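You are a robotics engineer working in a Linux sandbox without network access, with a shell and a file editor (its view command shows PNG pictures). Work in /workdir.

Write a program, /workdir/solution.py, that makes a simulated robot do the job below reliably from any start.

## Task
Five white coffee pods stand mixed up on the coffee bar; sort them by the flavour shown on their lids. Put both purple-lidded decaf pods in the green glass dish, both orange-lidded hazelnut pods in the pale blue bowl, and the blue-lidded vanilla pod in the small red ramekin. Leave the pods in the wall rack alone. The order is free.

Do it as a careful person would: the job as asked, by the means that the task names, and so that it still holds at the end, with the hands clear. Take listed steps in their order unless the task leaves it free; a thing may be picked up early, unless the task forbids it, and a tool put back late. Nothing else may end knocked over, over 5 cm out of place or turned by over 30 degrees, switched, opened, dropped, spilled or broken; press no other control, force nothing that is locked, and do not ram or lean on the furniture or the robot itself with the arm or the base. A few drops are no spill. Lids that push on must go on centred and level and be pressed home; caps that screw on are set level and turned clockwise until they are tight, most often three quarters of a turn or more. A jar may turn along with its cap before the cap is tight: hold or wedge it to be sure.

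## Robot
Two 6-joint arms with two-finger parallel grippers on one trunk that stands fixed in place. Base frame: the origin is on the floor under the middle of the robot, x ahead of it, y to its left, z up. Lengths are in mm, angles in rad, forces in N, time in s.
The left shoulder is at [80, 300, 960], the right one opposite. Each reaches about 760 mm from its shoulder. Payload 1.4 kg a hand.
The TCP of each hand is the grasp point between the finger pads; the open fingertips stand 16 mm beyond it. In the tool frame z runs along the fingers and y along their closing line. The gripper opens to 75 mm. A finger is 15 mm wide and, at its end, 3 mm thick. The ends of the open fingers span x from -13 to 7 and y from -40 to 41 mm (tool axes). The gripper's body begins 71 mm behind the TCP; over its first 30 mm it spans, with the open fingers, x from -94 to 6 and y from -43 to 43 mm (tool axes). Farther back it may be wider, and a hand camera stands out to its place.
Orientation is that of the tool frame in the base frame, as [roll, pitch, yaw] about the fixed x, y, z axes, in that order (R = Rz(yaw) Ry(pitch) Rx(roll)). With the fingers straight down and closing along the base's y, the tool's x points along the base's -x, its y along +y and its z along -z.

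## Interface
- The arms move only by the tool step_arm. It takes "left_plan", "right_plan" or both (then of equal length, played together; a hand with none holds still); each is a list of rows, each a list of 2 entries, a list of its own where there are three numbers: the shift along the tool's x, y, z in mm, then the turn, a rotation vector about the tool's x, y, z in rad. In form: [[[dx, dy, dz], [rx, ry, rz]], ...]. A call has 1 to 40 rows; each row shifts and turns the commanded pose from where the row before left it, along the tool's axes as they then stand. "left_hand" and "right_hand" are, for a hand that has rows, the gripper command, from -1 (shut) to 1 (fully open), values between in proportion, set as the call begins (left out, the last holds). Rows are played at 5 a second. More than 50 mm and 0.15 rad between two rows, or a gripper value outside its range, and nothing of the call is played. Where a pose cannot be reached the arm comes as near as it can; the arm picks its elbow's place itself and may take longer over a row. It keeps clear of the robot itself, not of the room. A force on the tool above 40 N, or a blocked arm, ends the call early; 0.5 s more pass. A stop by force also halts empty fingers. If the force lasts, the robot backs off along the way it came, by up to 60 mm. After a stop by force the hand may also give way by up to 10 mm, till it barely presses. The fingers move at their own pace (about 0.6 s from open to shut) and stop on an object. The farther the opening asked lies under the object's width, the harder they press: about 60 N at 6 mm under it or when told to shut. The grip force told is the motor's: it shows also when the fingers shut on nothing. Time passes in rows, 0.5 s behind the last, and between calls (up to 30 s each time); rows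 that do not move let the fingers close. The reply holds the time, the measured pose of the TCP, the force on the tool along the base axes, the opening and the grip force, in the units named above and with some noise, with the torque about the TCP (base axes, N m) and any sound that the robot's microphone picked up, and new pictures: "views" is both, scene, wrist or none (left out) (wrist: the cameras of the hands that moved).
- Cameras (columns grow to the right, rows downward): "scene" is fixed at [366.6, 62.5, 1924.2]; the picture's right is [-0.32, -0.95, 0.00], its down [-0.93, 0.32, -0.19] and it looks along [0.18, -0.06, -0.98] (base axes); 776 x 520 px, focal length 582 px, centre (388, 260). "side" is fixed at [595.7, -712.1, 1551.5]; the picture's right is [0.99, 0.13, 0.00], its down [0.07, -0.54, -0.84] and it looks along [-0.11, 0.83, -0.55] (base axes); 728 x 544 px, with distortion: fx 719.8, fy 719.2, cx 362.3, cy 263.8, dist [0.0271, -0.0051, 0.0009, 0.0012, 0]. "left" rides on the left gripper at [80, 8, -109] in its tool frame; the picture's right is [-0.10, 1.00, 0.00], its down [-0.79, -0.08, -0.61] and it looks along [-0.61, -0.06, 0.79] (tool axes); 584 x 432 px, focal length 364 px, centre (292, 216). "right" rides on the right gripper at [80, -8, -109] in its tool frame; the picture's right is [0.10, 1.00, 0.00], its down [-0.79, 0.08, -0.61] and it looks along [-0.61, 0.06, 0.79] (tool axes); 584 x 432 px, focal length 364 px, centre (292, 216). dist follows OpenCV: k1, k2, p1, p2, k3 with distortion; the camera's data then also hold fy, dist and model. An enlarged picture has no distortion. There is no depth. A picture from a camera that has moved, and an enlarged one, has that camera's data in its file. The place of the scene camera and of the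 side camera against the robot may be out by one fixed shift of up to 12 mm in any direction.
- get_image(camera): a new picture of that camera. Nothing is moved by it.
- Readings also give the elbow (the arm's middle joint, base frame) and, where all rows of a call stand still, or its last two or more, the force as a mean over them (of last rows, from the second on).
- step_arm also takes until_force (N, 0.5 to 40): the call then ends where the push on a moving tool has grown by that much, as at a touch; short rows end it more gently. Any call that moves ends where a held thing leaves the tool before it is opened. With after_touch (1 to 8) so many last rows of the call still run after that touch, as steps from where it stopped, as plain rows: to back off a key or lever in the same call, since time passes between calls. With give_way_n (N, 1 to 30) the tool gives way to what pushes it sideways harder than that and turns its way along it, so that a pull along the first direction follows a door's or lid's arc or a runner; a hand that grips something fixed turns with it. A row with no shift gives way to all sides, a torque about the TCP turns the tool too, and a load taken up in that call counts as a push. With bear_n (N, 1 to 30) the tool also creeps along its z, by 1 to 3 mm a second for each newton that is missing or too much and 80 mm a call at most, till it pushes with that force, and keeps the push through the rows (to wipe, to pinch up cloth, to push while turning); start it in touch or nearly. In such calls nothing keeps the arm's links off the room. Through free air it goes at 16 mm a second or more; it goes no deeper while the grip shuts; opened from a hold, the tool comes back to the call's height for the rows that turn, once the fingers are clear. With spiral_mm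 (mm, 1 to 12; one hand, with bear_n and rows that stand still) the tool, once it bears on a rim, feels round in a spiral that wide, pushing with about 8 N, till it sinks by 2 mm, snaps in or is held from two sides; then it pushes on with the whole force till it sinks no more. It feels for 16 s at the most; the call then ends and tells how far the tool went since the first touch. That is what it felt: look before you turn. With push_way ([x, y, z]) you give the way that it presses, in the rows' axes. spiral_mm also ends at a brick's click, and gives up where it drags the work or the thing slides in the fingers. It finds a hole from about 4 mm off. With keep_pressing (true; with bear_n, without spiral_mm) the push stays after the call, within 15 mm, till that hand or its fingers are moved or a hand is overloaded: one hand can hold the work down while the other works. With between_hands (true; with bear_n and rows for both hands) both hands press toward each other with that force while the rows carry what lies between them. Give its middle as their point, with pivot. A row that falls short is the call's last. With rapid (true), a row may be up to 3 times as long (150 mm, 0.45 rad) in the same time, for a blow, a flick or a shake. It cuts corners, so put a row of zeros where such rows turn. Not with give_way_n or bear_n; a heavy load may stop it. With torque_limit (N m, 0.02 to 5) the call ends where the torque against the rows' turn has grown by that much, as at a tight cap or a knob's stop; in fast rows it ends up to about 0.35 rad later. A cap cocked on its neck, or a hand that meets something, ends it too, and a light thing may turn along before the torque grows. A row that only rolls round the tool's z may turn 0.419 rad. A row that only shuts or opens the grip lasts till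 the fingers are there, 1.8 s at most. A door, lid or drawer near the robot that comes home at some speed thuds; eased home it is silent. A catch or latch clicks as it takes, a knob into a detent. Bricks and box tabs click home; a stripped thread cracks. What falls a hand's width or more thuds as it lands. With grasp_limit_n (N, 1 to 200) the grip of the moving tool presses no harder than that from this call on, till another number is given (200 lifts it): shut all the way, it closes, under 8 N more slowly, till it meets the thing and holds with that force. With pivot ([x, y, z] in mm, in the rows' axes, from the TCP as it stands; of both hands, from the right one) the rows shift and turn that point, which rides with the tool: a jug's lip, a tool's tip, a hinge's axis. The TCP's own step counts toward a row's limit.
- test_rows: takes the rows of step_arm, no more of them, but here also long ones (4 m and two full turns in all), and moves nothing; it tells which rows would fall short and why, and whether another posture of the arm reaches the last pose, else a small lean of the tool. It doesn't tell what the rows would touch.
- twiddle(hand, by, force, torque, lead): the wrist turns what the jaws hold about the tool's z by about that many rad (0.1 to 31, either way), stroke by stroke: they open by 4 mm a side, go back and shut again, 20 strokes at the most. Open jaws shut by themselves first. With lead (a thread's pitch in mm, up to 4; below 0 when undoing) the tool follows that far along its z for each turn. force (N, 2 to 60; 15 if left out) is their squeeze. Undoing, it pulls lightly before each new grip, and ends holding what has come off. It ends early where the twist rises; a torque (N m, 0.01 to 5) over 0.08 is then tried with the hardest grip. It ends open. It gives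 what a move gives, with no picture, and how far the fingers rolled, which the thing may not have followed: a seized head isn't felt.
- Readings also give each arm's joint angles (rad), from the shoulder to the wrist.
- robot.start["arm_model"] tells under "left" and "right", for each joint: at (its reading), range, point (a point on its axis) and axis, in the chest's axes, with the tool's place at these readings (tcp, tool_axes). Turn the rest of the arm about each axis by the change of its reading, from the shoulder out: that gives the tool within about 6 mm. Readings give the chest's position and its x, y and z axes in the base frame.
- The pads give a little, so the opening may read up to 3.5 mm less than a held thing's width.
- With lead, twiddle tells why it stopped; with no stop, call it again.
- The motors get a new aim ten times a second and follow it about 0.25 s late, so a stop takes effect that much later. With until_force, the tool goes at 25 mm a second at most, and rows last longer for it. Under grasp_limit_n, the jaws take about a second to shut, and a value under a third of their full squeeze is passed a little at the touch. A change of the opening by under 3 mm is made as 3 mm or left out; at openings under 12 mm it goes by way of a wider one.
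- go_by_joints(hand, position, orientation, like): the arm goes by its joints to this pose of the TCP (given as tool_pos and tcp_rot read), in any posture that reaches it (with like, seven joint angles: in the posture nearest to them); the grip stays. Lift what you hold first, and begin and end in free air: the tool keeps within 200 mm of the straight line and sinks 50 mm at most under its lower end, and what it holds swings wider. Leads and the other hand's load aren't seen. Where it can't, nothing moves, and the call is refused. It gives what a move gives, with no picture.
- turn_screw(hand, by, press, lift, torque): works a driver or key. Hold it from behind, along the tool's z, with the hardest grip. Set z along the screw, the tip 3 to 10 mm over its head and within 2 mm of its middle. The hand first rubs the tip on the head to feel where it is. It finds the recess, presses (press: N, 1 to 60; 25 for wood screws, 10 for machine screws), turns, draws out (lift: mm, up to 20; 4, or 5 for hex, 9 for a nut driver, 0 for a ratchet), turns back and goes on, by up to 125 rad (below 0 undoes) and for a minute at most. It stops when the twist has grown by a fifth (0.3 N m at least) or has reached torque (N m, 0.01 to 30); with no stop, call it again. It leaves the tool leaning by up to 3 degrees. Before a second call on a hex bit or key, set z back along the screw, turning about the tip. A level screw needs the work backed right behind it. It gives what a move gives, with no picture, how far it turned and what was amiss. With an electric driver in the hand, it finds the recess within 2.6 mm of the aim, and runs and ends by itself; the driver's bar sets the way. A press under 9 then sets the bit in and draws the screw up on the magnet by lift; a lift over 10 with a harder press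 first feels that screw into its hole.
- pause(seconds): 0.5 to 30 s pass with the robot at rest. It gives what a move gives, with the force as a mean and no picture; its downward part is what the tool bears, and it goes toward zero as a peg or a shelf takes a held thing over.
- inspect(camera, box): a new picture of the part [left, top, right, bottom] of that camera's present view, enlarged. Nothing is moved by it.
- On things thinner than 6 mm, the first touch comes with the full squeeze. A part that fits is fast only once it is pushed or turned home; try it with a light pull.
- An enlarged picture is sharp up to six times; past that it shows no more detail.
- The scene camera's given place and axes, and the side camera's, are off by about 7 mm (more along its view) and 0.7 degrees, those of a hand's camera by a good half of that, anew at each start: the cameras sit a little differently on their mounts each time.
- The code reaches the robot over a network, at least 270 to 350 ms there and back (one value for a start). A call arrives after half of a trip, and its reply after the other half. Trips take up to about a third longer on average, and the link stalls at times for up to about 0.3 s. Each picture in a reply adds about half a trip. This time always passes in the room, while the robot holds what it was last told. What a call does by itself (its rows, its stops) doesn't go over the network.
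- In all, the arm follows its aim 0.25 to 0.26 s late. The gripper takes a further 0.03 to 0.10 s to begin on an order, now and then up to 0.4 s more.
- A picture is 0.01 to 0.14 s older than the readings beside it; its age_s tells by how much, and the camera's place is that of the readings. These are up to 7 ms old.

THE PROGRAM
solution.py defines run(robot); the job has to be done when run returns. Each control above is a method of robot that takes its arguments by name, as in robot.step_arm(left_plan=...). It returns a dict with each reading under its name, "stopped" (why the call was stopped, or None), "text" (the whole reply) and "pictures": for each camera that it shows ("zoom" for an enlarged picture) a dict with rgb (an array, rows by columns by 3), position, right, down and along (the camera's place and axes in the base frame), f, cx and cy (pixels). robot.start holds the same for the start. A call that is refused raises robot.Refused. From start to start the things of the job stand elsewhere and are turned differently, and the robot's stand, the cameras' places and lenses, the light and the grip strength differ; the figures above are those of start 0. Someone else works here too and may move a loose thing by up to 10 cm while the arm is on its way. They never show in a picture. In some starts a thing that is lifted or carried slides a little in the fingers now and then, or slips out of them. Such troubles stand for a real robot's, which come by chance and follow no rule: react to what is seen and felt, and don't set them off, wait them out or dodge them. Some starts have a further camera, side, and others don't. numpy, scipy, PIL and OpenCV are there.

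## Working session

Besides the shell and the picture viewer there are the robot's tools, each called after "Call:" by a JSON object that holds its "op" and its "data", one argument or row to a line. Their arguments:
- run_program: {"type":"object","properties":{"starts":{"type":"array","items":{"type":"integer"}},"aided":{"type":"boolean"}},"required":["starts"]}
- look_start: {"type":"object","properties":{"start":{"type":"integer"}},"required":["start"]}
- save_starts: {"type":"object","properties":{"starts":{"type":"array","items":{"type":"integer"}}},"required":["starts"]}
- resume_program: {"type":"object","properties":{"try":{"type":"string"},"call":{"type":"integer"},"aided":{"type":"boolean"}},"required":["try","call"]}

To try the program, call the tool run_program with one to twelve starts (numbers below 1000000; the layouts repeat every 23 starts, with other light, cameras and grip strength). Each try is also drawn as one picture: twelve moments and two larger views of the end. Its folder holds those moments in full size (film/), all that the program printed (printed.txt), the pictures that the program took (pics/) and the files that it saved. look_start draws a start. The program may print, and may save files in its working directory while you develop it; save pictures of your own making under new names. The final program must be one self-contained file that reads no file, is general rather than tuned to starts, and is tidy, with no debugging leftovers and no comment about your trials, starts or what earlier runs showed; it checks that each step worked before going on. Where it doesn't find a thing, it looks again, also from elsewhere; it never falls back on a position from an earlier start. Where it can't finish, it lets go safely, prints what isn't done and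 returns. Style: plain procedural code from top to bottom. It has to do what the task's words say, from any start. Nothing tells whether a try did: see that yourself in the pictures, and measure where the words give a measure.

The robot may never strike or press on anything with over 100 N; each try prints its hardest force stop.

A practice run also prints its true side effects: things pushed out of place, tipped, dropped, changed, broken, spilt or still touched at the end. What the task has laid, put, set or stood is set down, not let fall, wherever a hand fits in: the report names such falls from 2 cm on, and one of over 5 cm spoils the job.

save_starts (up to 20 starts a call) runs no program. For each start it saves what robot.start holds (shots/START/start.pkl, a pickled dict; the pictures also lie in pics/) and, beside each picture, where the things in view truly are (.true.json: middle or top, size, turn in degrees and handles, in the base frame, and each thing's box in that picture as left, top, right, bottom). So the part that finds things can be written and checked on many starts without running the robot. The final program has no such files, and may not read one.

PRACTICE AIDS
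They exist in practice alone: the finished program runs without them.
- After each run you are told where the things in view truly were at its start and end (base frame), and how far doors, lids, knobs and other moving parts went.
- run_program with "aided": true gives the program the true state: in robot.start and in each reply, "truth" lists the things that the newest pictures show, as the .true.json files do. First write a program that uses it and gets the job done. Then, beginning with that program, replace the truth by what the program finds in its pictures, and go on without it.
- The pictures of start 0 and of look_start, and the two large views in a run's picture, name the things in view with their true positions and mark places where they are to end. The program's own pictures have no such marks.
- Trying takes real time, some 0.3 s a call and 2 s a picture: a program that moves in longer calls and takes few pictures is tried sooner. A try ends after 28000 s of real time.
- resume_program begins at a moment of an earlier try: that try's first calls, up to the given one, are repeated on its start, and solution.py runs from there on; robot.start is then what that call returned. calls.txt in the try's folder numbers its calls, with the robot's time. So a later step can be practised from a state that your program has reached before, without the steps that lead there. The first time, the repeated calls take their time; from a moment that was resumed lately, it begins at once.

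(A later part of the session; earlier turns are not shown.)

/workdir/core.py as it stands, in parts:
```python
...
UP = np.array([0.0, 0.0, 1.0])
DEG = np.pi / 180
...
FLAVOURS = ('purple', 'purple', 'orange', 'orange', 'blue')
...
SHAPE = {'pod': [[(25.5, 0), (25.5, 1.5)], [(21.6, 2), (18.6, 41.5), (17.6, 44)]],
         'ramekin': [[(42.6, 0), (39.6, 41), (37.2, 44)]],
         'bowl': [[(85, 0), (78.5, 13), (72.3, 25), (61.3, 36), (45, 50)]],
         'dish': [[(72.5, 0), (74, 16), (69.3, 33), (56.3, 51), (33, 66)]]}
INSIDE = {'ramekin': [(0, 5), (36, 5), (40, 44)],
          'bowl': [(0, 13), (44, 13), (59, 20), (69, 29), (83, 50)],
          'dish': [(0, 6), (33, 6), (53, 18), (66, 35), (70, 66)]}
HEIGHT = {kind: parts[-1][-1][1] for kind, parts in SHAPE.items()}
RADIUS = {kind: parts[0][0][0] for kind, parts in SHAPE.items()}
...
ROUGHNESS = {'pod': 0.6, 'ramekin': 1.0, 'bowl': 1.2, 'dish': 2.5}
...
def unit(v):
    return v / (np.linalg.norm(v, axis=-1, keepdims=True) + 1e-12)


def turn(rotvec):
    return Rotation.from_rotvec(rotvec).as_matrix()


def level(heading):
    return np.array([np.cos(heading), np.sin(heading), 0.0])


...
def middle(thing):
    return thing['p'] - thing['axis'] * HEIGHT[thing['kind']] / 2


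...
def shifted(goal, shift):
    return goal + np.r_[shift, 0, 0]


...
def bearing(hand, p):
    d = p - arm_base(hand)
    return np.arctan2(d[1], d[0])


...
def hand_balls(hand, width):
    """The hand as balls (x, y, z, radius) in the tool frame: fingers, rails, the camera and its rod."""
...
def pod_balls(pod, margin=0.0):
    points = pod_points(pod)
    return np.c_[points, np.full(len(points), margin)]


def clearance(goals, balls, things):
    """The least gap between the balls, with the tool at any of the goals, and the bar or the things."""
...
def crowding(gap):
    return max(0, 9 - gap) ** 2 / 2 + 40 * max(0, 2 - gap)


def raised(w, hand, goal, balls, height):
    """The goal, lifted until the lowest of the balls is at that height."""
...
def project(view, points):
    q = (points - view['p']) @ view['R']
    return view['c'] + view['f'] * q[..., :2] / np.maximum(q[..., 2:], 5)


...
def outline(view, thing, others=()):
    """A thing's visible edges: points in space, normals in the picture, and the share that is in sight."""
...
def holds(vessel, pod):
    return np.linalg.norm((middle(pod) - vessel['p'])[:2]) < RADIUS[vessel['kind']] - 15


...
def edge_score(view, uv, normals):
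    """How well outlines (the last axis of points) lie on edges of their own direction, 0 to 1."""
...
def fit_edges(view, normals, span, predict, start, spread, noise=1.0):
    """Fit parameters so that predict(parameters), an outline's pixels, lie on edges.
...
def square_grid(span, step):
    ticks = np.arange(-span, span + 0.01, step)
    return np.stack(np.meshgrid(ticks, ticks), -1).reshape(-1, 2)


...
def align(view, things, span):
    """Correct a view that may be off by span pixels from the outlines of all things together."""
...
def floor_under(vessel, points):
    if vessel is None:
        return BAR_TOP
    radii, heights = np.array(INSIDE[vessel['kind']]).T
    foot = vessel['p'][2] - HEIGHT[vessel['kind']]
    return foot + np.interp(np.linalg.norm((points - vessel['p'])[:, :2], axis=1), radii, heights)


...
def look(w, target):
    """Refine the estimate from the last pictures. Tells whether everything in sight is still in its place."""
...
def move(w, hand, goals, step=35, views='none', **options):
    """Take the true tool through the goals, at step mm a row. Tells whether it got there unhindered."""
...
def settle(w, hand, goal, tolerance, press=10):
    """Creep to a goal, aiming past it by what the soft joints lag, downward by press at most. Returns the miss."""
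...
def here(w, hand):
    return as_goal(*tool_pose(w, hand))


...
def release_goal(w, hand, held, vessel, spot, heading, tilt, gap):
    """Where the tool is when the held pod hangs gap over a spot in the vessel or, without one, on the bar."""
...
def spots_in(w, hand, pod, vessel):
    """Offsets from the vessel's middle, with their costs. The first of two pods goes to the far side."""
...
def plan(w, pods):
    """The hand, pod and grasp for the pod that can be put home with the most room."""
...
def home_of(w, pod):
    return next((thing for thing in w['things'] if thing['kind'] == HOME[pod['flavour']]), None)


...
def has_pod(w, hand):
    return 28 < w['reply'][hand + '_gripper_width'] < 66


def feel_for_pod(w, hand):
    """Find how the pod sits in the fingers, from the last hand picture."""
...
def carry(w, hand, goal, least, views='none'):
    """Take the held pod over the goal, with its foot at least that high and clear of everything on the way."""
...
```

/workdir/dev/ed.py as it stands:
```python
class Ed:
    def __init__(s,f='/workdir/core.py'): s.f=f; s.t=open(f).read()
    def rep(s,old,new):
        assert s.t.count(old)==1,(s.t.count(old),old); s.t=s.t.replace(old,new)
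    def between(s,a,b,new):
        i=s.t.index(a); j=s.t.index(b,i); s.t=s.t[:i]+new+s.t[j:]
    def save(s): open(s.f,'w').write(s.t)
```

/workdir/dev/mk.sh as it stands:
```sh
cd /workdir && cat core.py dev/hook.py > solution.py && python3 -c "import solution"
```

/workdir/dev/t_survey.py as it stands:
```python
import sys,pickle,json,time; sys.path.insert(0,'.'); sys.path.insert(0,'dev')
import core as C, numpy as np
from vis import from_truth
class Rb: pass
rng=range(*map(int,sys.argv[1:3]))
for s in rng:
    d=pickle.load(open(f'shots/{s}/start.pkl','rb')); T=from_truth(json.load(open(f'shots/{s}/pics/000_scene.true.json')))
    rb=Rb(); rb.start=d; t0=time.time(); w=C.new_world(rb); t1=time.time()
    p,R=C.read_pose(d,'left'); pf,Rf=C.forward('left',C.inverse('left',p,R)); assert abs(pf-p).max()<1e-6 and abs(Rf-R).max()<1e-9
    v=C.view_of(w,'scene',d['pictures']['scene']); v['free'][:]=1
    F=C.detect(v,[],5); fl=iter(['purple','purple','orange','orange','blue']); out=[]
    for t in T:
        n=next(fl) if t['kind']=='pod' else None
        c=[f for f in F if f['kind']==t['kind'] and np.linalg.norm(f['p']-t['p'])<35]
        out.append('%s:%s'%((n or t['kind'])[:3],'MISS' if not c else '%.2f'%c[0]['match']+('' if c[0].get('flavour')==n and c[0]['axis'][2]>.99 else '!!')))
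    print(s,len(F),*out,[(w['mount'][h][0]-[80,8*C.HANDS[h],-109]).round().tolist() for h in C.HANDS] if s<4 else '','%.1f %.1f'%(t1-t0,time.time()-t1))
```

View /workdir/dev/out.png

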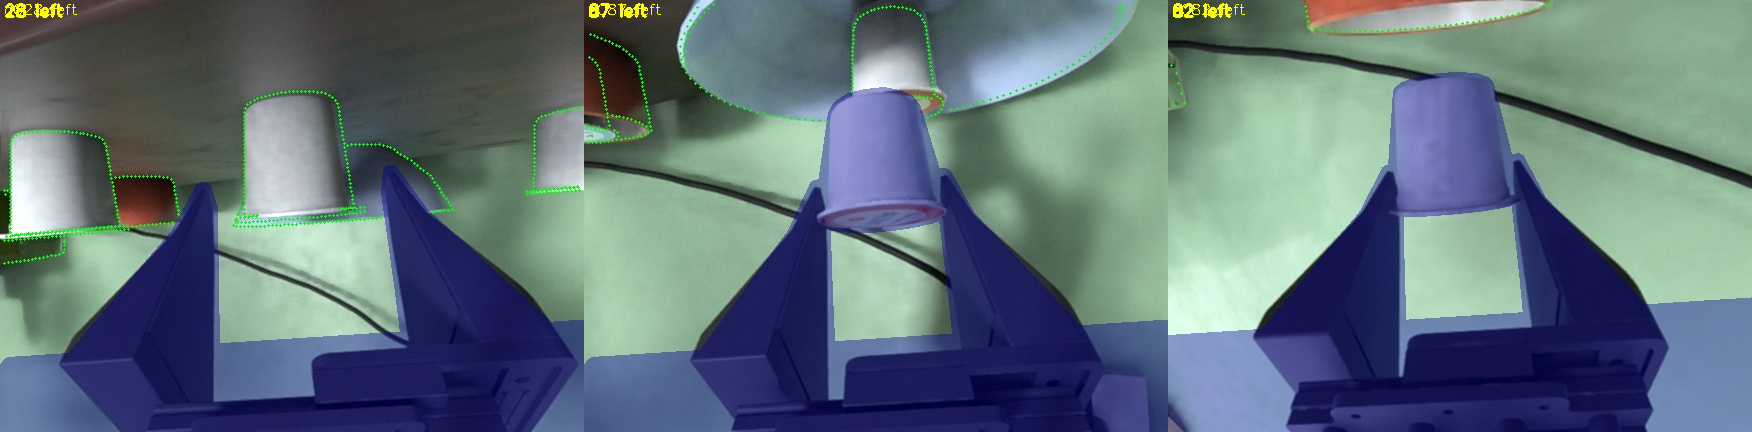

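```bash
cd /workdir && cat > dev/events.py <<'EOF'
"""Things that moved between truths while not in a hand; and slips."""
import sys,pickle; sys.path.insert(0,'/workdir')
import core as C, numpy as np
for d in sys.argv[1:]:
    L=pickle.load(open(d+'/log.pkl','rb')); prev=None; out=[]
    for i,e in enumerate(L):
        r=e[2] if isinstance(e,tuple) else e
        T=r.get('truth')
        if T is None or 'scene' not in r.get('pictures',{}): continue
        T=[t for t in (T if isinstance(T,list) else T['things']) if t['name'] in ('coffee pod','ramekin','cereal bowl','candy dish')]
        if prev:
            for t in T:
                c=np.array(t['centre']); same=[np.array(u['centre']) for u in prev if u['name']==t['name']]
                if same and min(np.linalg.norm(c-u) for u in same)>8 and (t['name']!='coffee pod' or (c[2]<950 and sum(u['name']=='coffee pod' for u in prev)==5)):
                    out.append('#%d %s -> %s'%(i,t['name'],c.tolist()))
        prev=T
    print(d,out)
EOF
python3 dev/events.py runs/006_* runs/010_*; python3 - <<'EOF'
import pickle,numpy as np
L=pickle.load(open('/workdir/runs/004_start2/log.pkl','rb'))
for i,r in enumerate(L):
    T=r.get('truth'); 
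    if T is None: continue
    T=T if isinstance(T,list) else T['things']
    d=[t['centre'] for t in T if t['name']=='candy dish']
    if i>=24 and i<34: print(i,r.get('t'),d,r.get('right_tool_pos'),r.get('right_force'))
EOF
```

```text
runs/006_start0 []
runs/006_start2 []
runs/010_start1 []
runs/010_start11 []
runs/010_start22 []
runs/010_start3 []
runs/010_start4 ['#129 coffee pod -> [523.0, 162.0, 947.0]']
runs/010_start5 []
24 48.4 [[610.0, -165.0, 958.0]] [429.2, -100.8, 1067.6] [5.2, 1.2, 3.9]
25 50.1 [[610.0, -165.0, 958.0]] [410.3, -62.3, 1039.0] [5.4, 2.4, 3.7]
26 51.5 [[610.0, -165.0, 958.0]] [400.8, -99.4, 1019.1] [3.3, 3.0, 2.6]
27 53.2 [[610.0, -165.0, 958.0]] [418.4, -148.5, 998.5] [4.7, 1.0, 3.0]
28 55.2 [[610.0, -165.0, 958.0]] [388.7, -50.1, 1010.2] [-2.2, -3.6, -2.0]
29 57.3 [[610.0, -165.0, 958.0]] [447.5, -100.9, 1060.6] [-7.3, -3.6, -6.2]
30 59.3 [[610.0, -165.0, 958.0]] [468.2, -198.5, 1073.2] [-5.9, 0.6, -4.6]
31 61.9 [[610.0, -165.0, 958.0]] [505.0, -53.0, 1060.2] [-8.0, -6.0, -5.6]
32 63.5 [[610.0, -165.0, 958.0]] [547.1, -101.5, 1066.8] [-3.8, -0.7, -2.6]
33 65.9 [[613.0, -135.0, 958.0]] [431.6, -199.1, 1086.6] [-4.8, 0.4, -5.9]
```

```bash
cd /workdir && python3 - <<'EOF'
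import sys; sys.path.insert(0,'dev')
from ed import Ed
e=Ed()
e.between("def locate(","def align(",'''def fit_outline(view, thing, others, shift, wider, lean):
    """Fit a thing's outline to the edges round it, starting from a shift and looking wider (px) at first."""
    def posed(x):
        axis = turn(x[3:] / 20) @ thing['axis']
        return dict(thing, p=middle(thing) + x[:3] + axis * HEIGHT[thing['kind']] / 2, axis=axis)

    x = np.r_[shift, 0, 0, 0]
    spread = np.array([8, 8, 8] + [max(lean * 20, 1e-3)] * 3)
    scale = magnification(view, thing)
    rough = ROUGHNESS[thing['kind']] * scale
    for span in max(2.5, 3 * rough) + wider * np.array([1, 0.4, 0, 0]):
        points, normals, share = outline(view, posed(x), others)
        if len(points) < 16:
            return dict(thing, match=0.0, share=0.0)
        body = (points - middle(posed(x))) @ turn(x[3:] / 20)
        x, covariance, match = fit_edges(
            view, normals, span, lambda x: project(view, middle(thing) + x[:3] + body @ turn(x[3:] / 20).T),
            x, spread, 1.4 * np.hypot(0.5, rough) / np.sqrt(share))
    evidence = np.linalg.inv(covariance[:3, :3]) - np.diag(0.999 / spread[:3] ** 2)
    noise = np.linalg.inv(evidence) + np.eye(3) * (ROUGHNESS[thing['kind']] * 0.6 + 0.5 / scale) ** 2
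    ray = thing['p'] - view['p']
    noise += np.outer(ray, ray) * (0.006 if scale > 1 else 0.05) ** 2
    score = edge_score(view, project(view, points), normals)
    return dict(posed(x), noise=noise, match=min(match, 1.6 * score), share=share)


def locate(view, thing, others, reach, lean=0.0):
    """Match a thing's outline within reach (mm) of where it is expected; lean (rad) frees its axis.

    Returns the thing as found, with its covariance (noise), its match (0 to 1) and the share in sight."""
    others = [other for other in others if other is not thing]
    points, normals, share = outline(view, thing, others)
    if len(points) < 16:
        return dict(thing, match=0.0, share=0.0)
    scale = magnification(view, thing)
    sideways = square_grid(reach, max(1.5 / scale, reach / 14)) @ view['R'][:, :2].T
    depths = np.arange(-reach, reach + 0.1, reach / 3) if scale > 1 else [0]
    shifts = np.vstack([sideways + depth * unit(thing['p'] - view['p']) for depth in depths])
    score = edge_score(view, project(view, points + shifts[:, None]), normals)
    best = shifts[np.argmax(score - 0.05 * (shifts ** 2).sum(1) / reach ** 2)]
    near = fit_outline(view, thing, others, np.zeros(3), 1 + 10 * lean, lean)
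    far = fit_outline(view, thing, others, best, 2 + 10 * lean, lean)
    return near if near['match'] > far['match'] - 0.03 and near['share'] > 0 else far


''')
e.rep('''def sample(image, uv):''','''def magnification(view, thing):
    """Pixels to the millimetre."""
    return view['f'] / max(20, (thing['p'] - view['p']) @ view['R'][:, 2])


def sample(image, uv):''')
e.rep("LOCAL_SPREAD = np.array([2, 2, 2, 0.3 * DEG, 0.3 * DEG, 0.3 * DEG])","LOCAL_SPREAD = np.array([3, 3, 3, 0.4 * DEG, 0.4 * DEG, 0.4 * DEG])")
e.between("def spots_in(","def plan(w, pods)",'''def spots_in(w, hand, pod, vessel, room):
    """Offsets from the vessel's middle, with their costs. The first of two pods goes to the far side."""
    ahead = bearing(hand, vessel['p'])
    inside = [middle(t) - vessel['p'] for t in w['things'] if t['kind'] == 'pod' and t is not pod and holds(vessel, t)]
    if FLAVOURS.count(pod['flavour']) == 1:
        return [(back ** 2 / 12, -back * level(ahead)) for back in (0, 4, 9)]
    if not inside:
        flat = INSIDE[vessel['kind']][1][0] - SHAPE['pod'][-1][-1][0]
        return [(abs(a) / 10 + less / 2, (flat - less) * level(ahead + a * DEG))
                for less in (1, 8, 15) for a in (0, 25, -25)]
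    spots = [r * level(ahead + a * DEG) for r in range(16, int(RADIUS[vessel['kind']]) - 28, 6) for a in range(0, 360, 15)]
    apart = [min(np.linalg.norm((spot - other)[:2]) for other in inside) for spot in spots]
    return [(spot @ spot / 300 + (max(0, 2 * RADIUS['pod'] + room - d) / 3) ** 2, spot)
            for spot, d in zip(spots, apart) if d > 44]


def plan_place(w, hand, pod, held, tilt, room=8, limit=np.inf):
    """The cost and the choices (spot, heading, tilt, gap) of the best release that costs less than limit."""
    vessel = home_of(w, pod)
    others = [thing for thing in w['things'] if thing is not pod]
    bystanders = [thing for thing in others if thing is not vessel]
    balls, load = hand_balls(hand, 2 * RADIUS['pod'] + 8), pod_balls(held, -4)
    options = [(cost + (offset / (20 * DEG)) ** 2 + gap ** 2 / 10, spot, offset, gap)
               for cost, spot in spots_in(w, hand, pod, vessel, room)
               for offset in HEADING_OFFSETS for gap in (1, 5, 10, 15, 20, 27, 36)]
    best = (limit, None)
    for cost, spot, offset, gap in sorted(options, key=lambda option: option[0]):
        if cost >= best[0]:
            break
        heading = bearing(hand, vessel['p'] + spot) + offset
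        goal = release_goal(w, hand, held, vessel, spot, heading, tilt, gap)
        if goal is None:
            continue
        cost += ((goal[4] - tilt) / (9 * DEG)) ** 2
        if cost + crowding(clearance([goal], balls, others)) >= best[0]:
            continue
        path = [goal] + [release_goal(w, hand, held, vessel, spot, heading, goal[4], gap + rise) for rise in (14, 28, 42)]
        path = [point for point in path if point is not None]
        cost += crowding(clearance(path, balls, others)) + crowding(clearance(path, load, bystanders))
        if cost < best[0]:
            best = (cost, (spot, heading, tilt, gap))
    return best


''')
e.rep("plan_place(w, hand, pod, held, home_of(w, pod), goal[4], best[0] - cost)","plan_place(w, hand, pod, held, goal[4], limit=best[0] - cost)")
e.rep('''    for aside in (0, 130, 0, 130):
        vessel = home_of(w, pod)
        choice = vessel and plan_place(w, hand, pod, held, vessel, held['tilt'])[1]
''','''    for room, aside in ((8, 0), (12, 130), (16, 0), (20, 130)):
        vessel = home_of(w, pod)
        choice = vessel and plan_place(w, hand, pod, held, held['tilt'], room)[1]
''')
e.rep('''    held, (_, heading, tilt, _) = w['held'], choice

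    def release(rise=0):
        goal = release_goal(w, hand, held, vessel, *choice)
        return shifted(here(w, hand) if goal is None else goal, rise * UP)
''','''    held, (spot, heading, tilt, gap) = w['held'], choice

    def release(rise=0):
        goal = release_goal(w, hand, held, vessel, spot, heading, tilt, gap + rise)
        return here(w, hand) if goal is None else goal
''')
e.rep('''    if not carry(w, hand, release(), over_rim, 'both') or not look(w, vessel):
        return False
    feel_for_pod(w, hand)
    if not move(w, hand, [raised(w, hand, release(), pod_balls(held), over_rim - 4), release(12)], step=8):
        return False
    if not has_pod(w, hand) or settle(w, hand, release(), 3, 2) > 13 or not has_pod(w, hand):
        return False
''','''    rise = max(12, over_rim - floor_under(vessel, np.array([vessel['p'] + spot]))[0] - gap)
    if not carry(w, hand, release(rise), over_rim, 'both') or not look(w, vessel):
        return False
    feel_for_pod(w, hand)
    if not move(w, hand, [release(rise), release(12)], step=8) or not has_pod(w, hand):
        return False
    if here(w, hand)[2] > release(12)[2] + 18 or settle(w, hand, release(), 3, 2) > 13 or not has_pod(w, hand):
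        return False
''')
e.save()
EOF
sh dev/mk.sh; python3 dev/t_survey.py 0 4
```

```text
0 8 pur:1.00 dis:0.86 pur:1.00 ora:1.00 bow:1.00 ora:1.00 blu:1.00 ram:0.94 [[2.0, 0.0, -2.0], [-7.0, 5.0, 3.0]] 0.4 1.3
1 8 pur:1.00 dis:0.77 pur:0.97 ora:1.00 bow:1.00 ora:1.00 blu:1.00 ram:1.00 [[1.0, -1.0, -1.0], [3.0, 2.0, -2.0]] 0.2 1.2
2 8 pur:1.00 dis:0.53 pur:1.00 ora:1.00 bow:1.00 ora:0.87 blu:1.00 ram:0.78 [[1.0, -1.0, -4.0], [-5.0, 4.0, 2.0]] 0.2 1.1
3 8 pur:1.00 dis:0.53 pur:1.00 ora:1.00 bow:1.00 ora:1.00 blu:1.00 ram:0.66 [[-3.0, -3.0, 3.0], [3.0, -0.0, 1.0]] 0.2 1.0
```

```bash
cd /workdir && wc -l core.py && sed -n 1,420p core.py
```

```text
1228 core.py
"""Sort five coffee pods into three vessels by the colour of their lids.

The scene camera tells what stands where. The hand cameras match the outlines of these things, which
calibrates the arms (a Kalman filter) and guides each grasp and release. The vessels are only in reach of
a tilted hand, whose camera then hangs low, so each move is planned for clearance. After every pod the
bar is surveyed anew, which checks the step and shows what has been moved or dropped.

A thing is a dict: kind, p (middle of its lid or rim), axis. A goal is [x, y, z, heading, tilt] of the TCP.
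"""
import itertools

import cv2
import numpy as np
from scipy.optimize import least_squares
from scipy.spatial.transform import Rotation

UP = np.array([0.0, 0.0, 1.0])
DEG = np.pi / 180

# The job. A lid's tint is log(red / green), log(blue / green) of its ring against its white middle.
HOME = {'purple': 'dish', 'orange': 'bowl', 'blue': 'ramekin'}
FLAVOURS = ('purple', 'purple', 'orange', 'orange', 'blue')
LID_TINT = {'purple': (0.14, 0.18), 'orange': (0.78, -0.31), 'blue': (-0.21, 0.05)}

# The things: convex parts as (radius, depth under the top), and the vessels' insides as (radius, height).
BAR_TOP = 925.0
SHAPE = {'pod': [[(25.5, 0), (25.5, 1.5)], [(21.6, 2), (18.6, 41.5), (17.6, 44)]],
         'ramekin': [[(42.6, 0), (39.6, 41), (37.2, 44)]],
         'bowl': [[(85, 0), (78.5, 13), (72.3, 25), (61.3, 36), (45, 50)]],
         'dish': [[(72.5, 0), (74, 16), (69.3, 33), (56.3, 51), (33, 66)]]}
INSIDE = {'ramekin': [(0, 5), (36, 5), (40, 44)],
          'bowl': [(0, 13), (44, 13), (59, 20), (69, 29), (83, 50)],
          'dish': [(0, 6), (33, 6), (53, 18), (66, 35), (70, 66)]}
HEIGHT = {kind: parts[-1][-1][1] for kind, parts in SHAPE.items()}
RADIUS = {kind: parts[0][0][0] for kind, parts in SHAPE.items()}
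RIM_LINE = {'pod': 24.7, 'ramekin': 40.7, 'bowl': 83.9, 'dish': 72.0}
ROUGHNESS = {'pod': 0.6, 'ramekin': 1.0, 'bowl': 1.2, 'dish': 2.5}

# The robot. Finger sections are (z, x of the upper edge, thickness); its outline is (x, outward, z).
HANDS = {'left': 1, 'right': -1}
UPPER_ARM, FOREARM, WRIST = 264.0, 252.3, 74.0
WRIST_TO_TCP = np.array([44.0, 0.0, 166.3])
OPEN = 75.0
FINGER = np.array([(16.5, -4.2, 2.6), (0, -17.5, 4.2), (-13, -28, 6.3), (-38, -49, 15.8), (-62, -75, 24)])
FINGER_OUTLINE = np.array([(-43.8, 1.1, -31.6), (-16.3, -0.4, 1.6), (-4.2, -0.3, 15.7), (5.6, 0, 16.4),
                           (6.2, 2.6, 17.1), (8.3, 4.7, -5), (8.3, 6.3, -13.3), (8.9, 15.8, -37.8),
                           (8.8, 19.8, -47.3)])
GRIP_FORCE = 15
SAFE_HEIGHT = BAR_TOP + max(HEIGHT.values()) + 25

# The filter's state: for each arm 6 joint offsets, a shift and a local pose error; then the scene
# camera's pose error; then the places of three vessels and five pods.
ERRORS = {'left': np.arange(0, 15), 'right': np.arange(15, 30), 'scene': np.arange(30, 36)}
LOCAL_SPREAD = np.array([3, 3, 3, 0.4 * DEG, 0.4 * DEG, 0.4 * DEG])
STATE_SIZE = 36 + 3 * 8


# ---------------------------------------------------------------- geometry

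def unit(v):
    return v / (np.linalg.norm(v, axis=-1, keepdims=True) + 1e-12)


def turn(rotvec):
    return Rotation.from_rotvec(rotvec).as_matrix()


def level(heading):
    return np.array([np.cos(heading), np.sin(heading), 0.0])


def ring(top, axis, radius, depth=0.0, n=48):
    a = unit(np.cross(axis, [0.6, 0.8, 0] if abs(axis[2]) > 0.7 else UP))
    t = np.arange(n)[:, None] * 2 * np.pi / n
    return top - depth * axis + radius * (np.cos(t) * a + np.sin(t) * np.cross(axis, a))


def middle(thing):
    return thing['p'] - thing['axis'] * HEIGHT[thing['kind']] / 2


def pod_points(pod):
    return np.vstack([ring(pod['p'], pod['axis'], r, d, 16) for r, d in ((25.5, 0), (20, 22), (17.6, 44))])


def tool_axes(goal):
    ahead, tilt = level(goal[3]), goal[4]
    x = -np.cos(tilt) * ahead - np.sin(tilt) * UP
    z = np.sin(tilt) * ahead - np.cos(tilt) * UP
    return np.array([x, [-ahead[1], ahead[0], 0], z]).T


def as_goal(p, R):
    heading = np.arctan2(-R[0, 1], R[1, 1])
    return np.r_[p, heading, np.arctan2(R[:, 2] @ level(heading), -R[2, 2])]


def shifted(goal, shift):
    return goal + np.r_[shift, 0, 0]


# ---------------------------------------------------------------- kinematics

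def arm_base(hand):
    return np.array([60.0, 300.0 * HANDS[hand], 960.0])


def bearing(hand, p):
    d = p - arm_base(hand)
    return np.arctan2(d[1], d[0])


def arm_points(hand, q):
    """Shoulder, elbow and the two wrist centres."""
    ahead = level(q[0])
    points = [arm_base(hand) + 20 * ahead]
    for length, angle in zip((UPPER_ARM, FOREARM, WRIST), np.cumsum(q[1:4])):
        points.append(points[-1] + length * (np.sin(angle) * ahead + np.cos(angle) * UP))
    return points


def forward(hand, q):
    R = Rotation.from_euler('ZYX', [q[0], q[1:4].sum(), q[4]]).as_matrix() @ turn(q[5] * UP)
    return arm_points(hand, q)[-1] + R @ WRIST_TO_TCP, R


def inverse(hand, p, R):
    """Joint angles for a pose; beyond reach the elbow is straight."""
    wrist = p - R @ WRIST_TO_TCP - arm_base(hand)
    yaw = np.arctan2(wrist[1], wrist[0])
    ahead = level(yaw)
    pitch = np.arctan2(R[:, 2] @ ahead, R[2, 2]) % (2 * np.pi)
    out, up = wrist @ ahead - 20 - WRIST * np.sin(pitch), wrist[2] - WRIST * np.cos(pitch)
    elbow = np.arccos(min(1, (out ** 2 + up ** 2 - UPPER_ARM ** 2 - FOREARM ** 2) / (2 * UPPER_ARM * FOREARM)))
    shoulder = np.arctan2(out, up) - np.arctan2(FOREARM * np.sin(elbow), UPPER_ARM + FOREARM * np.cos(elbow))
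    across = np.cos(pitch) * ahead - np.sin(pitch) * UP
    swing = -np.arcsin(R[1, 2] * ahead[0] - R[0, 2] * ahead[1])
    roll = np.arctan2(-across @ R[:, 1], across @ R[:, 0])
    return np.array([yaw, shoulder, elbow, pitch - shoulder - elbow, swing, roll])


def read_pose(reply, hand):
    return np.array(reply[hand + '_tool_pos']), Rotation.from_euler('xyz', reply[hand + '_tcp_rot']).as_matrix()


def true_pose(hand, pose, error):
    p, R = forward(hand, inverse(hand, *pose) + error[:6])
    return p + error[6:9] + error[9:12], turn(error[12:]) @ R


def tool_pose(w, hand):
    return true_pose(hand, read_pose(w['reply'], hand), w['x'][ERRORS[hand]])


def joints_for(w, hand, goal):
    """The joint readings at which the tool truly is at the goal."""
    error = w['x'][ERRORS[hand]]
    return inverse(hand, goal[:3] - error[6:9] - error[9:12], turn(-error[12:]) @ tool_axes(goal)) - error[:6]


def within_reach(w, hand, goal, bend=0.34):
    """The goal, tilted as much further as it takes to keep elbow and wrist off their ends; or None."""
    goal = np.array(goal, float)
    while goal[4] < 92 * DEG:
        q = joints_for(w, hand, goal)
        if q[2] > bend and q[3] < 2.02 - bend:
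            return goal
        goal[4] += 0.5 * DEG if q[2] > 0.1 else 1.5 * DEG
    return None


# ---------------------------------------------------------------- clearance

def distance_table(kind):
    """Distance to a thing's surface over (radius, depth + 60); pods are solid, vessels hollow."""
    profile = [point for part in SHAPE[kind] for point in part] + [(0, HEIGHT[kind])]
    profile += [(r, HEIGHT[kind] - h) for r, h in INSIDE[kind]] if kind in INSIDE else [(0, 0)]
    solid = np.zeros((720, 640), np.uint8)
    cv2.fillPoly(solid, [np.rint((np.array(profile) + [0, 60]) * 4).astype(np.int32)], 1)
    outside, within = (cv2.distanceTransform(m, cv2.DIST_L2, 5) for m in (1 - solid, solid))
    return (outside - within)[::4, ::4] / 4


DISTANCE = {kind: distance_table(kind) for kind in SHAPE}


def finger_points(width, side, zs):
    return np.array([(x, side * (width / 2 + y), z) for z in zs
                     for x in (7, np.interp(-z, -FINGER[:, 0], FINGER[:, 1]))
                     for y in (0, np.interp(-z, -FINGER[:, 0], FINGER[:, 2]))])


def hand_balls(hand, width):
    """The hand as balls (x, y, z, radius) in the tool frame: fingers, rails, the camera and its rod."""
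    zs = (16.5, 10, 4, -3, -10, -18, -27, -37, -48, -62)
    balls = [(*p, 0) for side in (-1, 1) for p in finger_points(width, side, zs)]
    balls += [(2, y, z, 6) for y in range(-60, 61, 15) for z in (-66, -84)]
    balls += [(x, 8 * HANDS[hand], -118, 9) for x in range(0, 80, 12)]
    return np.array(balls + [(86, 8 * HANDS[hand], -117, 19)])


def pod_balls(pod, margin=0.0):
    points = pod_points(pod)
    return np.c_[points, np.full(len(points), margin)]


def clearance(goals, balls, things):
    """The least gap between the balls, with the tool at any of the goals, and the bar or the things."""
    points = np.vstack([goal[:3] + balls[:, :3] @ tool_axes(goal).T for goal in goals])
    radii = np.tile(balls[:, 3], len(goals))
    gap = (points[:, 2] - radii).min() - BAR_TOP
    for thing in things:
        d = points - thing['p']
        depth = -d @ thing['axis']
        radius = np.sqrt(np.maximum((d * d).sum(1) - depth ** 2, 0))
        cells = np.rint(depth + 60).astype(int).clip(0, 179), np.rint(radius).astype(int).clip(0, 159)
        gap = min(gap, (DISTANCE[thing['kind']][cells] - radii).min())
    return gap


def crowding(gap):
    return max(0, 9 - gap) ** 2 / 2 + 40 * max(0, 2 - gap)


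def raised(w, hand, goal, balls, height):
    """The goal, lifted until the lowest of the balls is at that height."""
    for _ in range(3):
        lowest = (goal[2] + balls[:, :3] @ tool_axes(goal)[2] - balls[:, 3]).min()
        goal = shifted(goal, max(0, height - lowest) * UP)
        reachable = within_reach(w, hand, goal)
        goal = goal if reachable is None else reachable
    return goal


# ---------------------------------------------------------------- pictures

def make_view(picture, shrink=1):
    rgb = np.asarray(picture['rgb'], np.float32)
    if shrink > 1:
        rgb = cv2.resize(rgb, None, fx=1 / shrink, fy=1 / shrink, interpolation=cv2.INTER_AREA)
    axes = np.array([picture['right'], picture['down'], picture['along']]).T
    return {'p': np.array(picture['position'], float), 'R': Rotation.from_matrix(axes).as_matrix(),
            'f': picture['f'] / shrink, 'c': np.array([picture['cx'], picture['cy']]) / shrink - 0.5, 'rgb': rgb,
            'lab': cv2.GaussianBlur(cv2.cvtColor(rgb / 255, cv2.COLOR_RGB2Lab), (0, 0), 0.8),
            'free': np.ones(rgb.shape[:2], np.uint8), 'cache': {}}


def nudged(view, step):
    """The view with its camera shifted (mm) and turned (rad / 300)."""
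    return dict(view, p=view['p'] + step[:3], R=view['R'] @ turn(step[3:] / 300))


def project(view, points):
    q = (points - view['p']) @ view['R']
    return view['c'] + view['f'] * q[..., :2] / np.maximum(q[..., 2:], 5)


def magnification(view, thing):
    """Pixels to the millimetre."""
    return view['f'] / max(20, (thing['p'] - view['p']) @ view['R'][:, 2])


def sample(image, uv):
    grid = np.asarray(uv, np.float32).reshape(len(uv), -1, 2)
    values = cv2.remap(image, grid, None, cv2.INTER_LINEAR, borderMode=cv2.BORDER_REPLICATE)
    return values.reshape(uv.shape[:-1] + image.shape[2:])


def pixels(image, uv):
    index = np.rint(uv).astype(int)
    return index[..., 1].clip(0, image.shape[0] - 1), index[..., 0].clip(0, image.shape[1] - 1)


def in_sight(view, uv):
    rows, cols = pixels(view['free'], uv)
    height, width = view['free'].shape
    return (view['free'][rows, cols] > 0) & (rows > 2) & (rows < height - 3) & (cols > 2) & (cols < width - 3)


def hide(view, points, margin=3):
    """Leave out the part of the picture that the convex hull of the points covers."""
    hull = cv2.convexHull(np.rint(project(view, points)).astype(np.int32))
    cv2.fillConvexPoly(view['free'], hull, 0)
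    cv2.polylines(view['free'], [hull], True, 0, 2 * margin + 1)


def hull_of(view, points):
    return points[cv2.convexHull(project(view, points).astype(np.float32), returnPoints=False)[:, 0]]


def hulls(view, thing):
    """The silhouette of each convex part of a thing, as a loop of points in space."""
    parts = [np.vstack([ring(thing['p'], thing['axis'], r, d) for r, d in part]) for part in SHAPE[thing['kind']]]
    return [hull_of(view, part) for part in parts if ((part - view['p']) @ view['R'][:, 2]).min() > 15]


def walk(view, line):
    """Points spread evenly, as seen, along a line in space, and the line's normals in the picture."""
    steps = np.diff(project(view, line), axis=0)
    lengths = np.linalg.norm(steps, axis=1) + 1e-9
    ends = np.r_[0, np.cumsum(lengths)]
    at = np.linspace(0, ends[-1], int(np.clip(ends[-1] / 4, 32, 160)), endpoint=False)
    i = np.searchsorted(ends, at, side='right') - 1
    points = line[i] + ((at - ends[i]) / lengths[i])[:, None] * (line[i + 1] - line[i])
    return points, unit(np.c_[steps[i, 1], -steps[i, 0]])


def covered(view, hull, uv, margin):
    corners = project(view, hull)
    sides = np.roll(corners, -1, 0) - corners
    normals = unit(np.c_[sides[:, 1], -sides[:, 0]])
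    return (uv @ normals.T - (corners * normals).sum(1) < margin).all(1)


def outline(view, thing, others=()):
    """A thing's visible edges: points in space, normals in the picture, and the share that is in sight."""
    parts = hulls(view, thing)
    if not parts:
        return np.zeros((0, 3)), np.zeros((0, 2)), 0.0
    lines = []
    for hull in parts:
        points, normals = walk(view, np.vstack([hull, hull[:1]]))
        keep = np.ones(len(points), bool)
        for other in parts:
            if other is not hull:
                keep &= ~covered(view, other, project(view, points), 0.5)
        lines.append(np.c_[points, normals][keep])
    if unit(view['p'] - thing['p']) @ thing['axis'] > 0.2:
        rim = hull_of(view, ring(thing['p'], thing['axis'], RIM_LINE[thing['kind']]))
        points, normals = walk(view, np.vstack([rim, rim[:1]]))
        lines.append(np.c_[points, normals][covered(view, parts[-1], project(view, points), -3)])
    lines = np.vstack(lines)
    uv = project(view, lines[:, :3])
    keep = in_sight(view, uv)
    for other in others:
        if other is not thing and in_front(view, other, thing):
            for hull in hulls(view, other):
                keep &= ~covered(view, hull, uv, 2.5)
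    return lines[keep, :3], lines[keep, 3:], keep.mean()


def holds(vessel, pod):
    return np.linalg.norm((middle(pod) - vessel['p'])[:2]) < RADIUS[vessel['kind']] - 15


def in_front(view, other, thing):
    """Whether the other may hide a part of the thing. A pod in a vessel stands out over its rim."""
    a, b = middle(other) - view['p'], middle(thing) - view['p']
    if np.linalg.norm(b - unit(a) * (unit(a) @ b)) > 1.5 * (RADIUS[other['kind']] + RADIUS[thing['kind']]) + 40:
        return False
    if other['kind'] != 'pod' and holds(other, thing):
        return False
    return np.linalg.norm(a) < np.linalg.norm(b) or (thing['kind'] != 'pod' and holds(thing, other))


def edge_score(view, uv, normals):
    """How well outlines (the last axis of points) lie on edges of their own direction, 0 to 1."""
    if 'edges' not in view['cache']:
        gx, gy = cv2.Sobel(view['lab'], -1, 1, 0, scale=1 / 8), cv2.Sobel(view['lab'], -1, 0, 1, scale=1 / 8)
        xx, xy, yy = (gx * gx).sum(2), (gx * gy).sum(2), (gy * gy).sum(2)
        slopes = [np.sqrt(np.abs(xx * c * c + 2 * xy * c * s + yy * s * s))
                  for c, s, _ in (level(a * np.pi / 12).astype(np.float32) for a in range(12))]
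        strength = [np.maximum(slopes[i] - 2 * slopes[i - 6] - 0.7, 0) for i in range(12)]
        view['cache']['edges'] = np.array([cv2.GaussianBlur(cv2.dilate(e / (e + 2), np.ones((3, 3))), (0, 0), 1)
                                           for e in strength])
    direction = np.rint(np.arctan2(normals[..., 1], normals[..., 0]) * 12 / np.pi).astype(int) % 12
    return (view['cache']['edges'][(direction, *pixels(view['free'], uv))] * in_sight(view, uv)).mean(-1)


def find_edges(view, uv, normals, span):
    """The strongest colour edge near each point along its normal, and a weight for it."""
    steps = np.arange(-span - 1, span + 1.01, 0.5)
    colours = sample(view['lab'], uv[:, None] + steps[:, None] * normals[:, None])
    slope = np.linalg.norm(colours[:, 2:] - colours[:, :-2], axis=2)
    peaks = (slope[:, 1:-1] >= slope[:, :-2]) & (slope[:, 1:-1] > slope[:, 2:])
    i = np.argmax(slope[:, 1:-1] * peaks * np.exp(-0.75 * (steps[2:-2] / span) ** 2), 1)
    before, peak, after = (slope[np.arange(len(uv)), i + k] for k in range(3))
    offset = steps[i + 2] + (0.25 * (before - after) / np.minimum(before - 2 * peak + after, -1e-6)).clip(-0.5, 0.5)
    return uv + offset[:, None] * normals, peaks.any(1) * peak ** 2 / (peak ** 2 + 6)


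def fit_edges(view, normals, span, predict, start, spread, noise=1.0):
    """Fit parameters so that predict(parameters), an outline's pixels, lie on edges.

    Returns the parameters, their covariance and the share of the points that found their edge."""
    target, strength = find_edges(view, predict(start), normals, span)
    weight = strength * min(1, np.sqrt(40 / len(normals))) / noise

    def misses(x):
        return ((predict(x) - target) * normals).sum(1)

    x = start
    for _ in range(4):
        miss = misses(x)
        slope = np.array([(misses(x + 0.1 * e) - miss) / 0.1 for e in np.eye(len(x))]).T
        trust = weight ** 2 / (1 + (miss / (span / 4)) ** 2)
        covariance = np.linalg.inv(slope.T * trust @ slope + np.diag(1 / spread ** 2))
        x = x - covariance @ (slope.T * trust @ miss + x / spread ** 2)
    return x, covariance, np.mean((np.abs(misses(x)) < max(1.4, span / 3)) & (strength > 0.35))


def square_grid(span, step):
    ticks = np.arange(-span, span + 0.01, step)
    return np.stack(np.meshgrid(ticks, ticks), -1).reshape(-1, 2)


def fit_outline(view, thing, others, shift, wider, lean):
    """Fit a thing's outline to the edges round it, starting from a shift and looking wider (px) at first."""
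    def posed(x):
        axis = turn(x[3:] / 20) @ thing['axis']
        return dict(thing, p=middle(thing) + x[:3] + axis * HEIGHT[thing['kind']] / 2, axis=axis)

    x = np.r_[shift, 0, 0, 0]
    spread = np.array([8, 8, 8] + [max(lean * 20, 1e-3)] * 3)
    scale = magnification(view, thing)
    rough = ROUGHNESS[thing['kind']] * scale
    for span in max(2.5, 3 * rough) + wider * np.array([1, 0.4, 0, 0]):
        points, normals, share = outline(view, posed(x), others)
        if len(points) < 16:
            return dict(thing, match=0.0, share=0.0)
```

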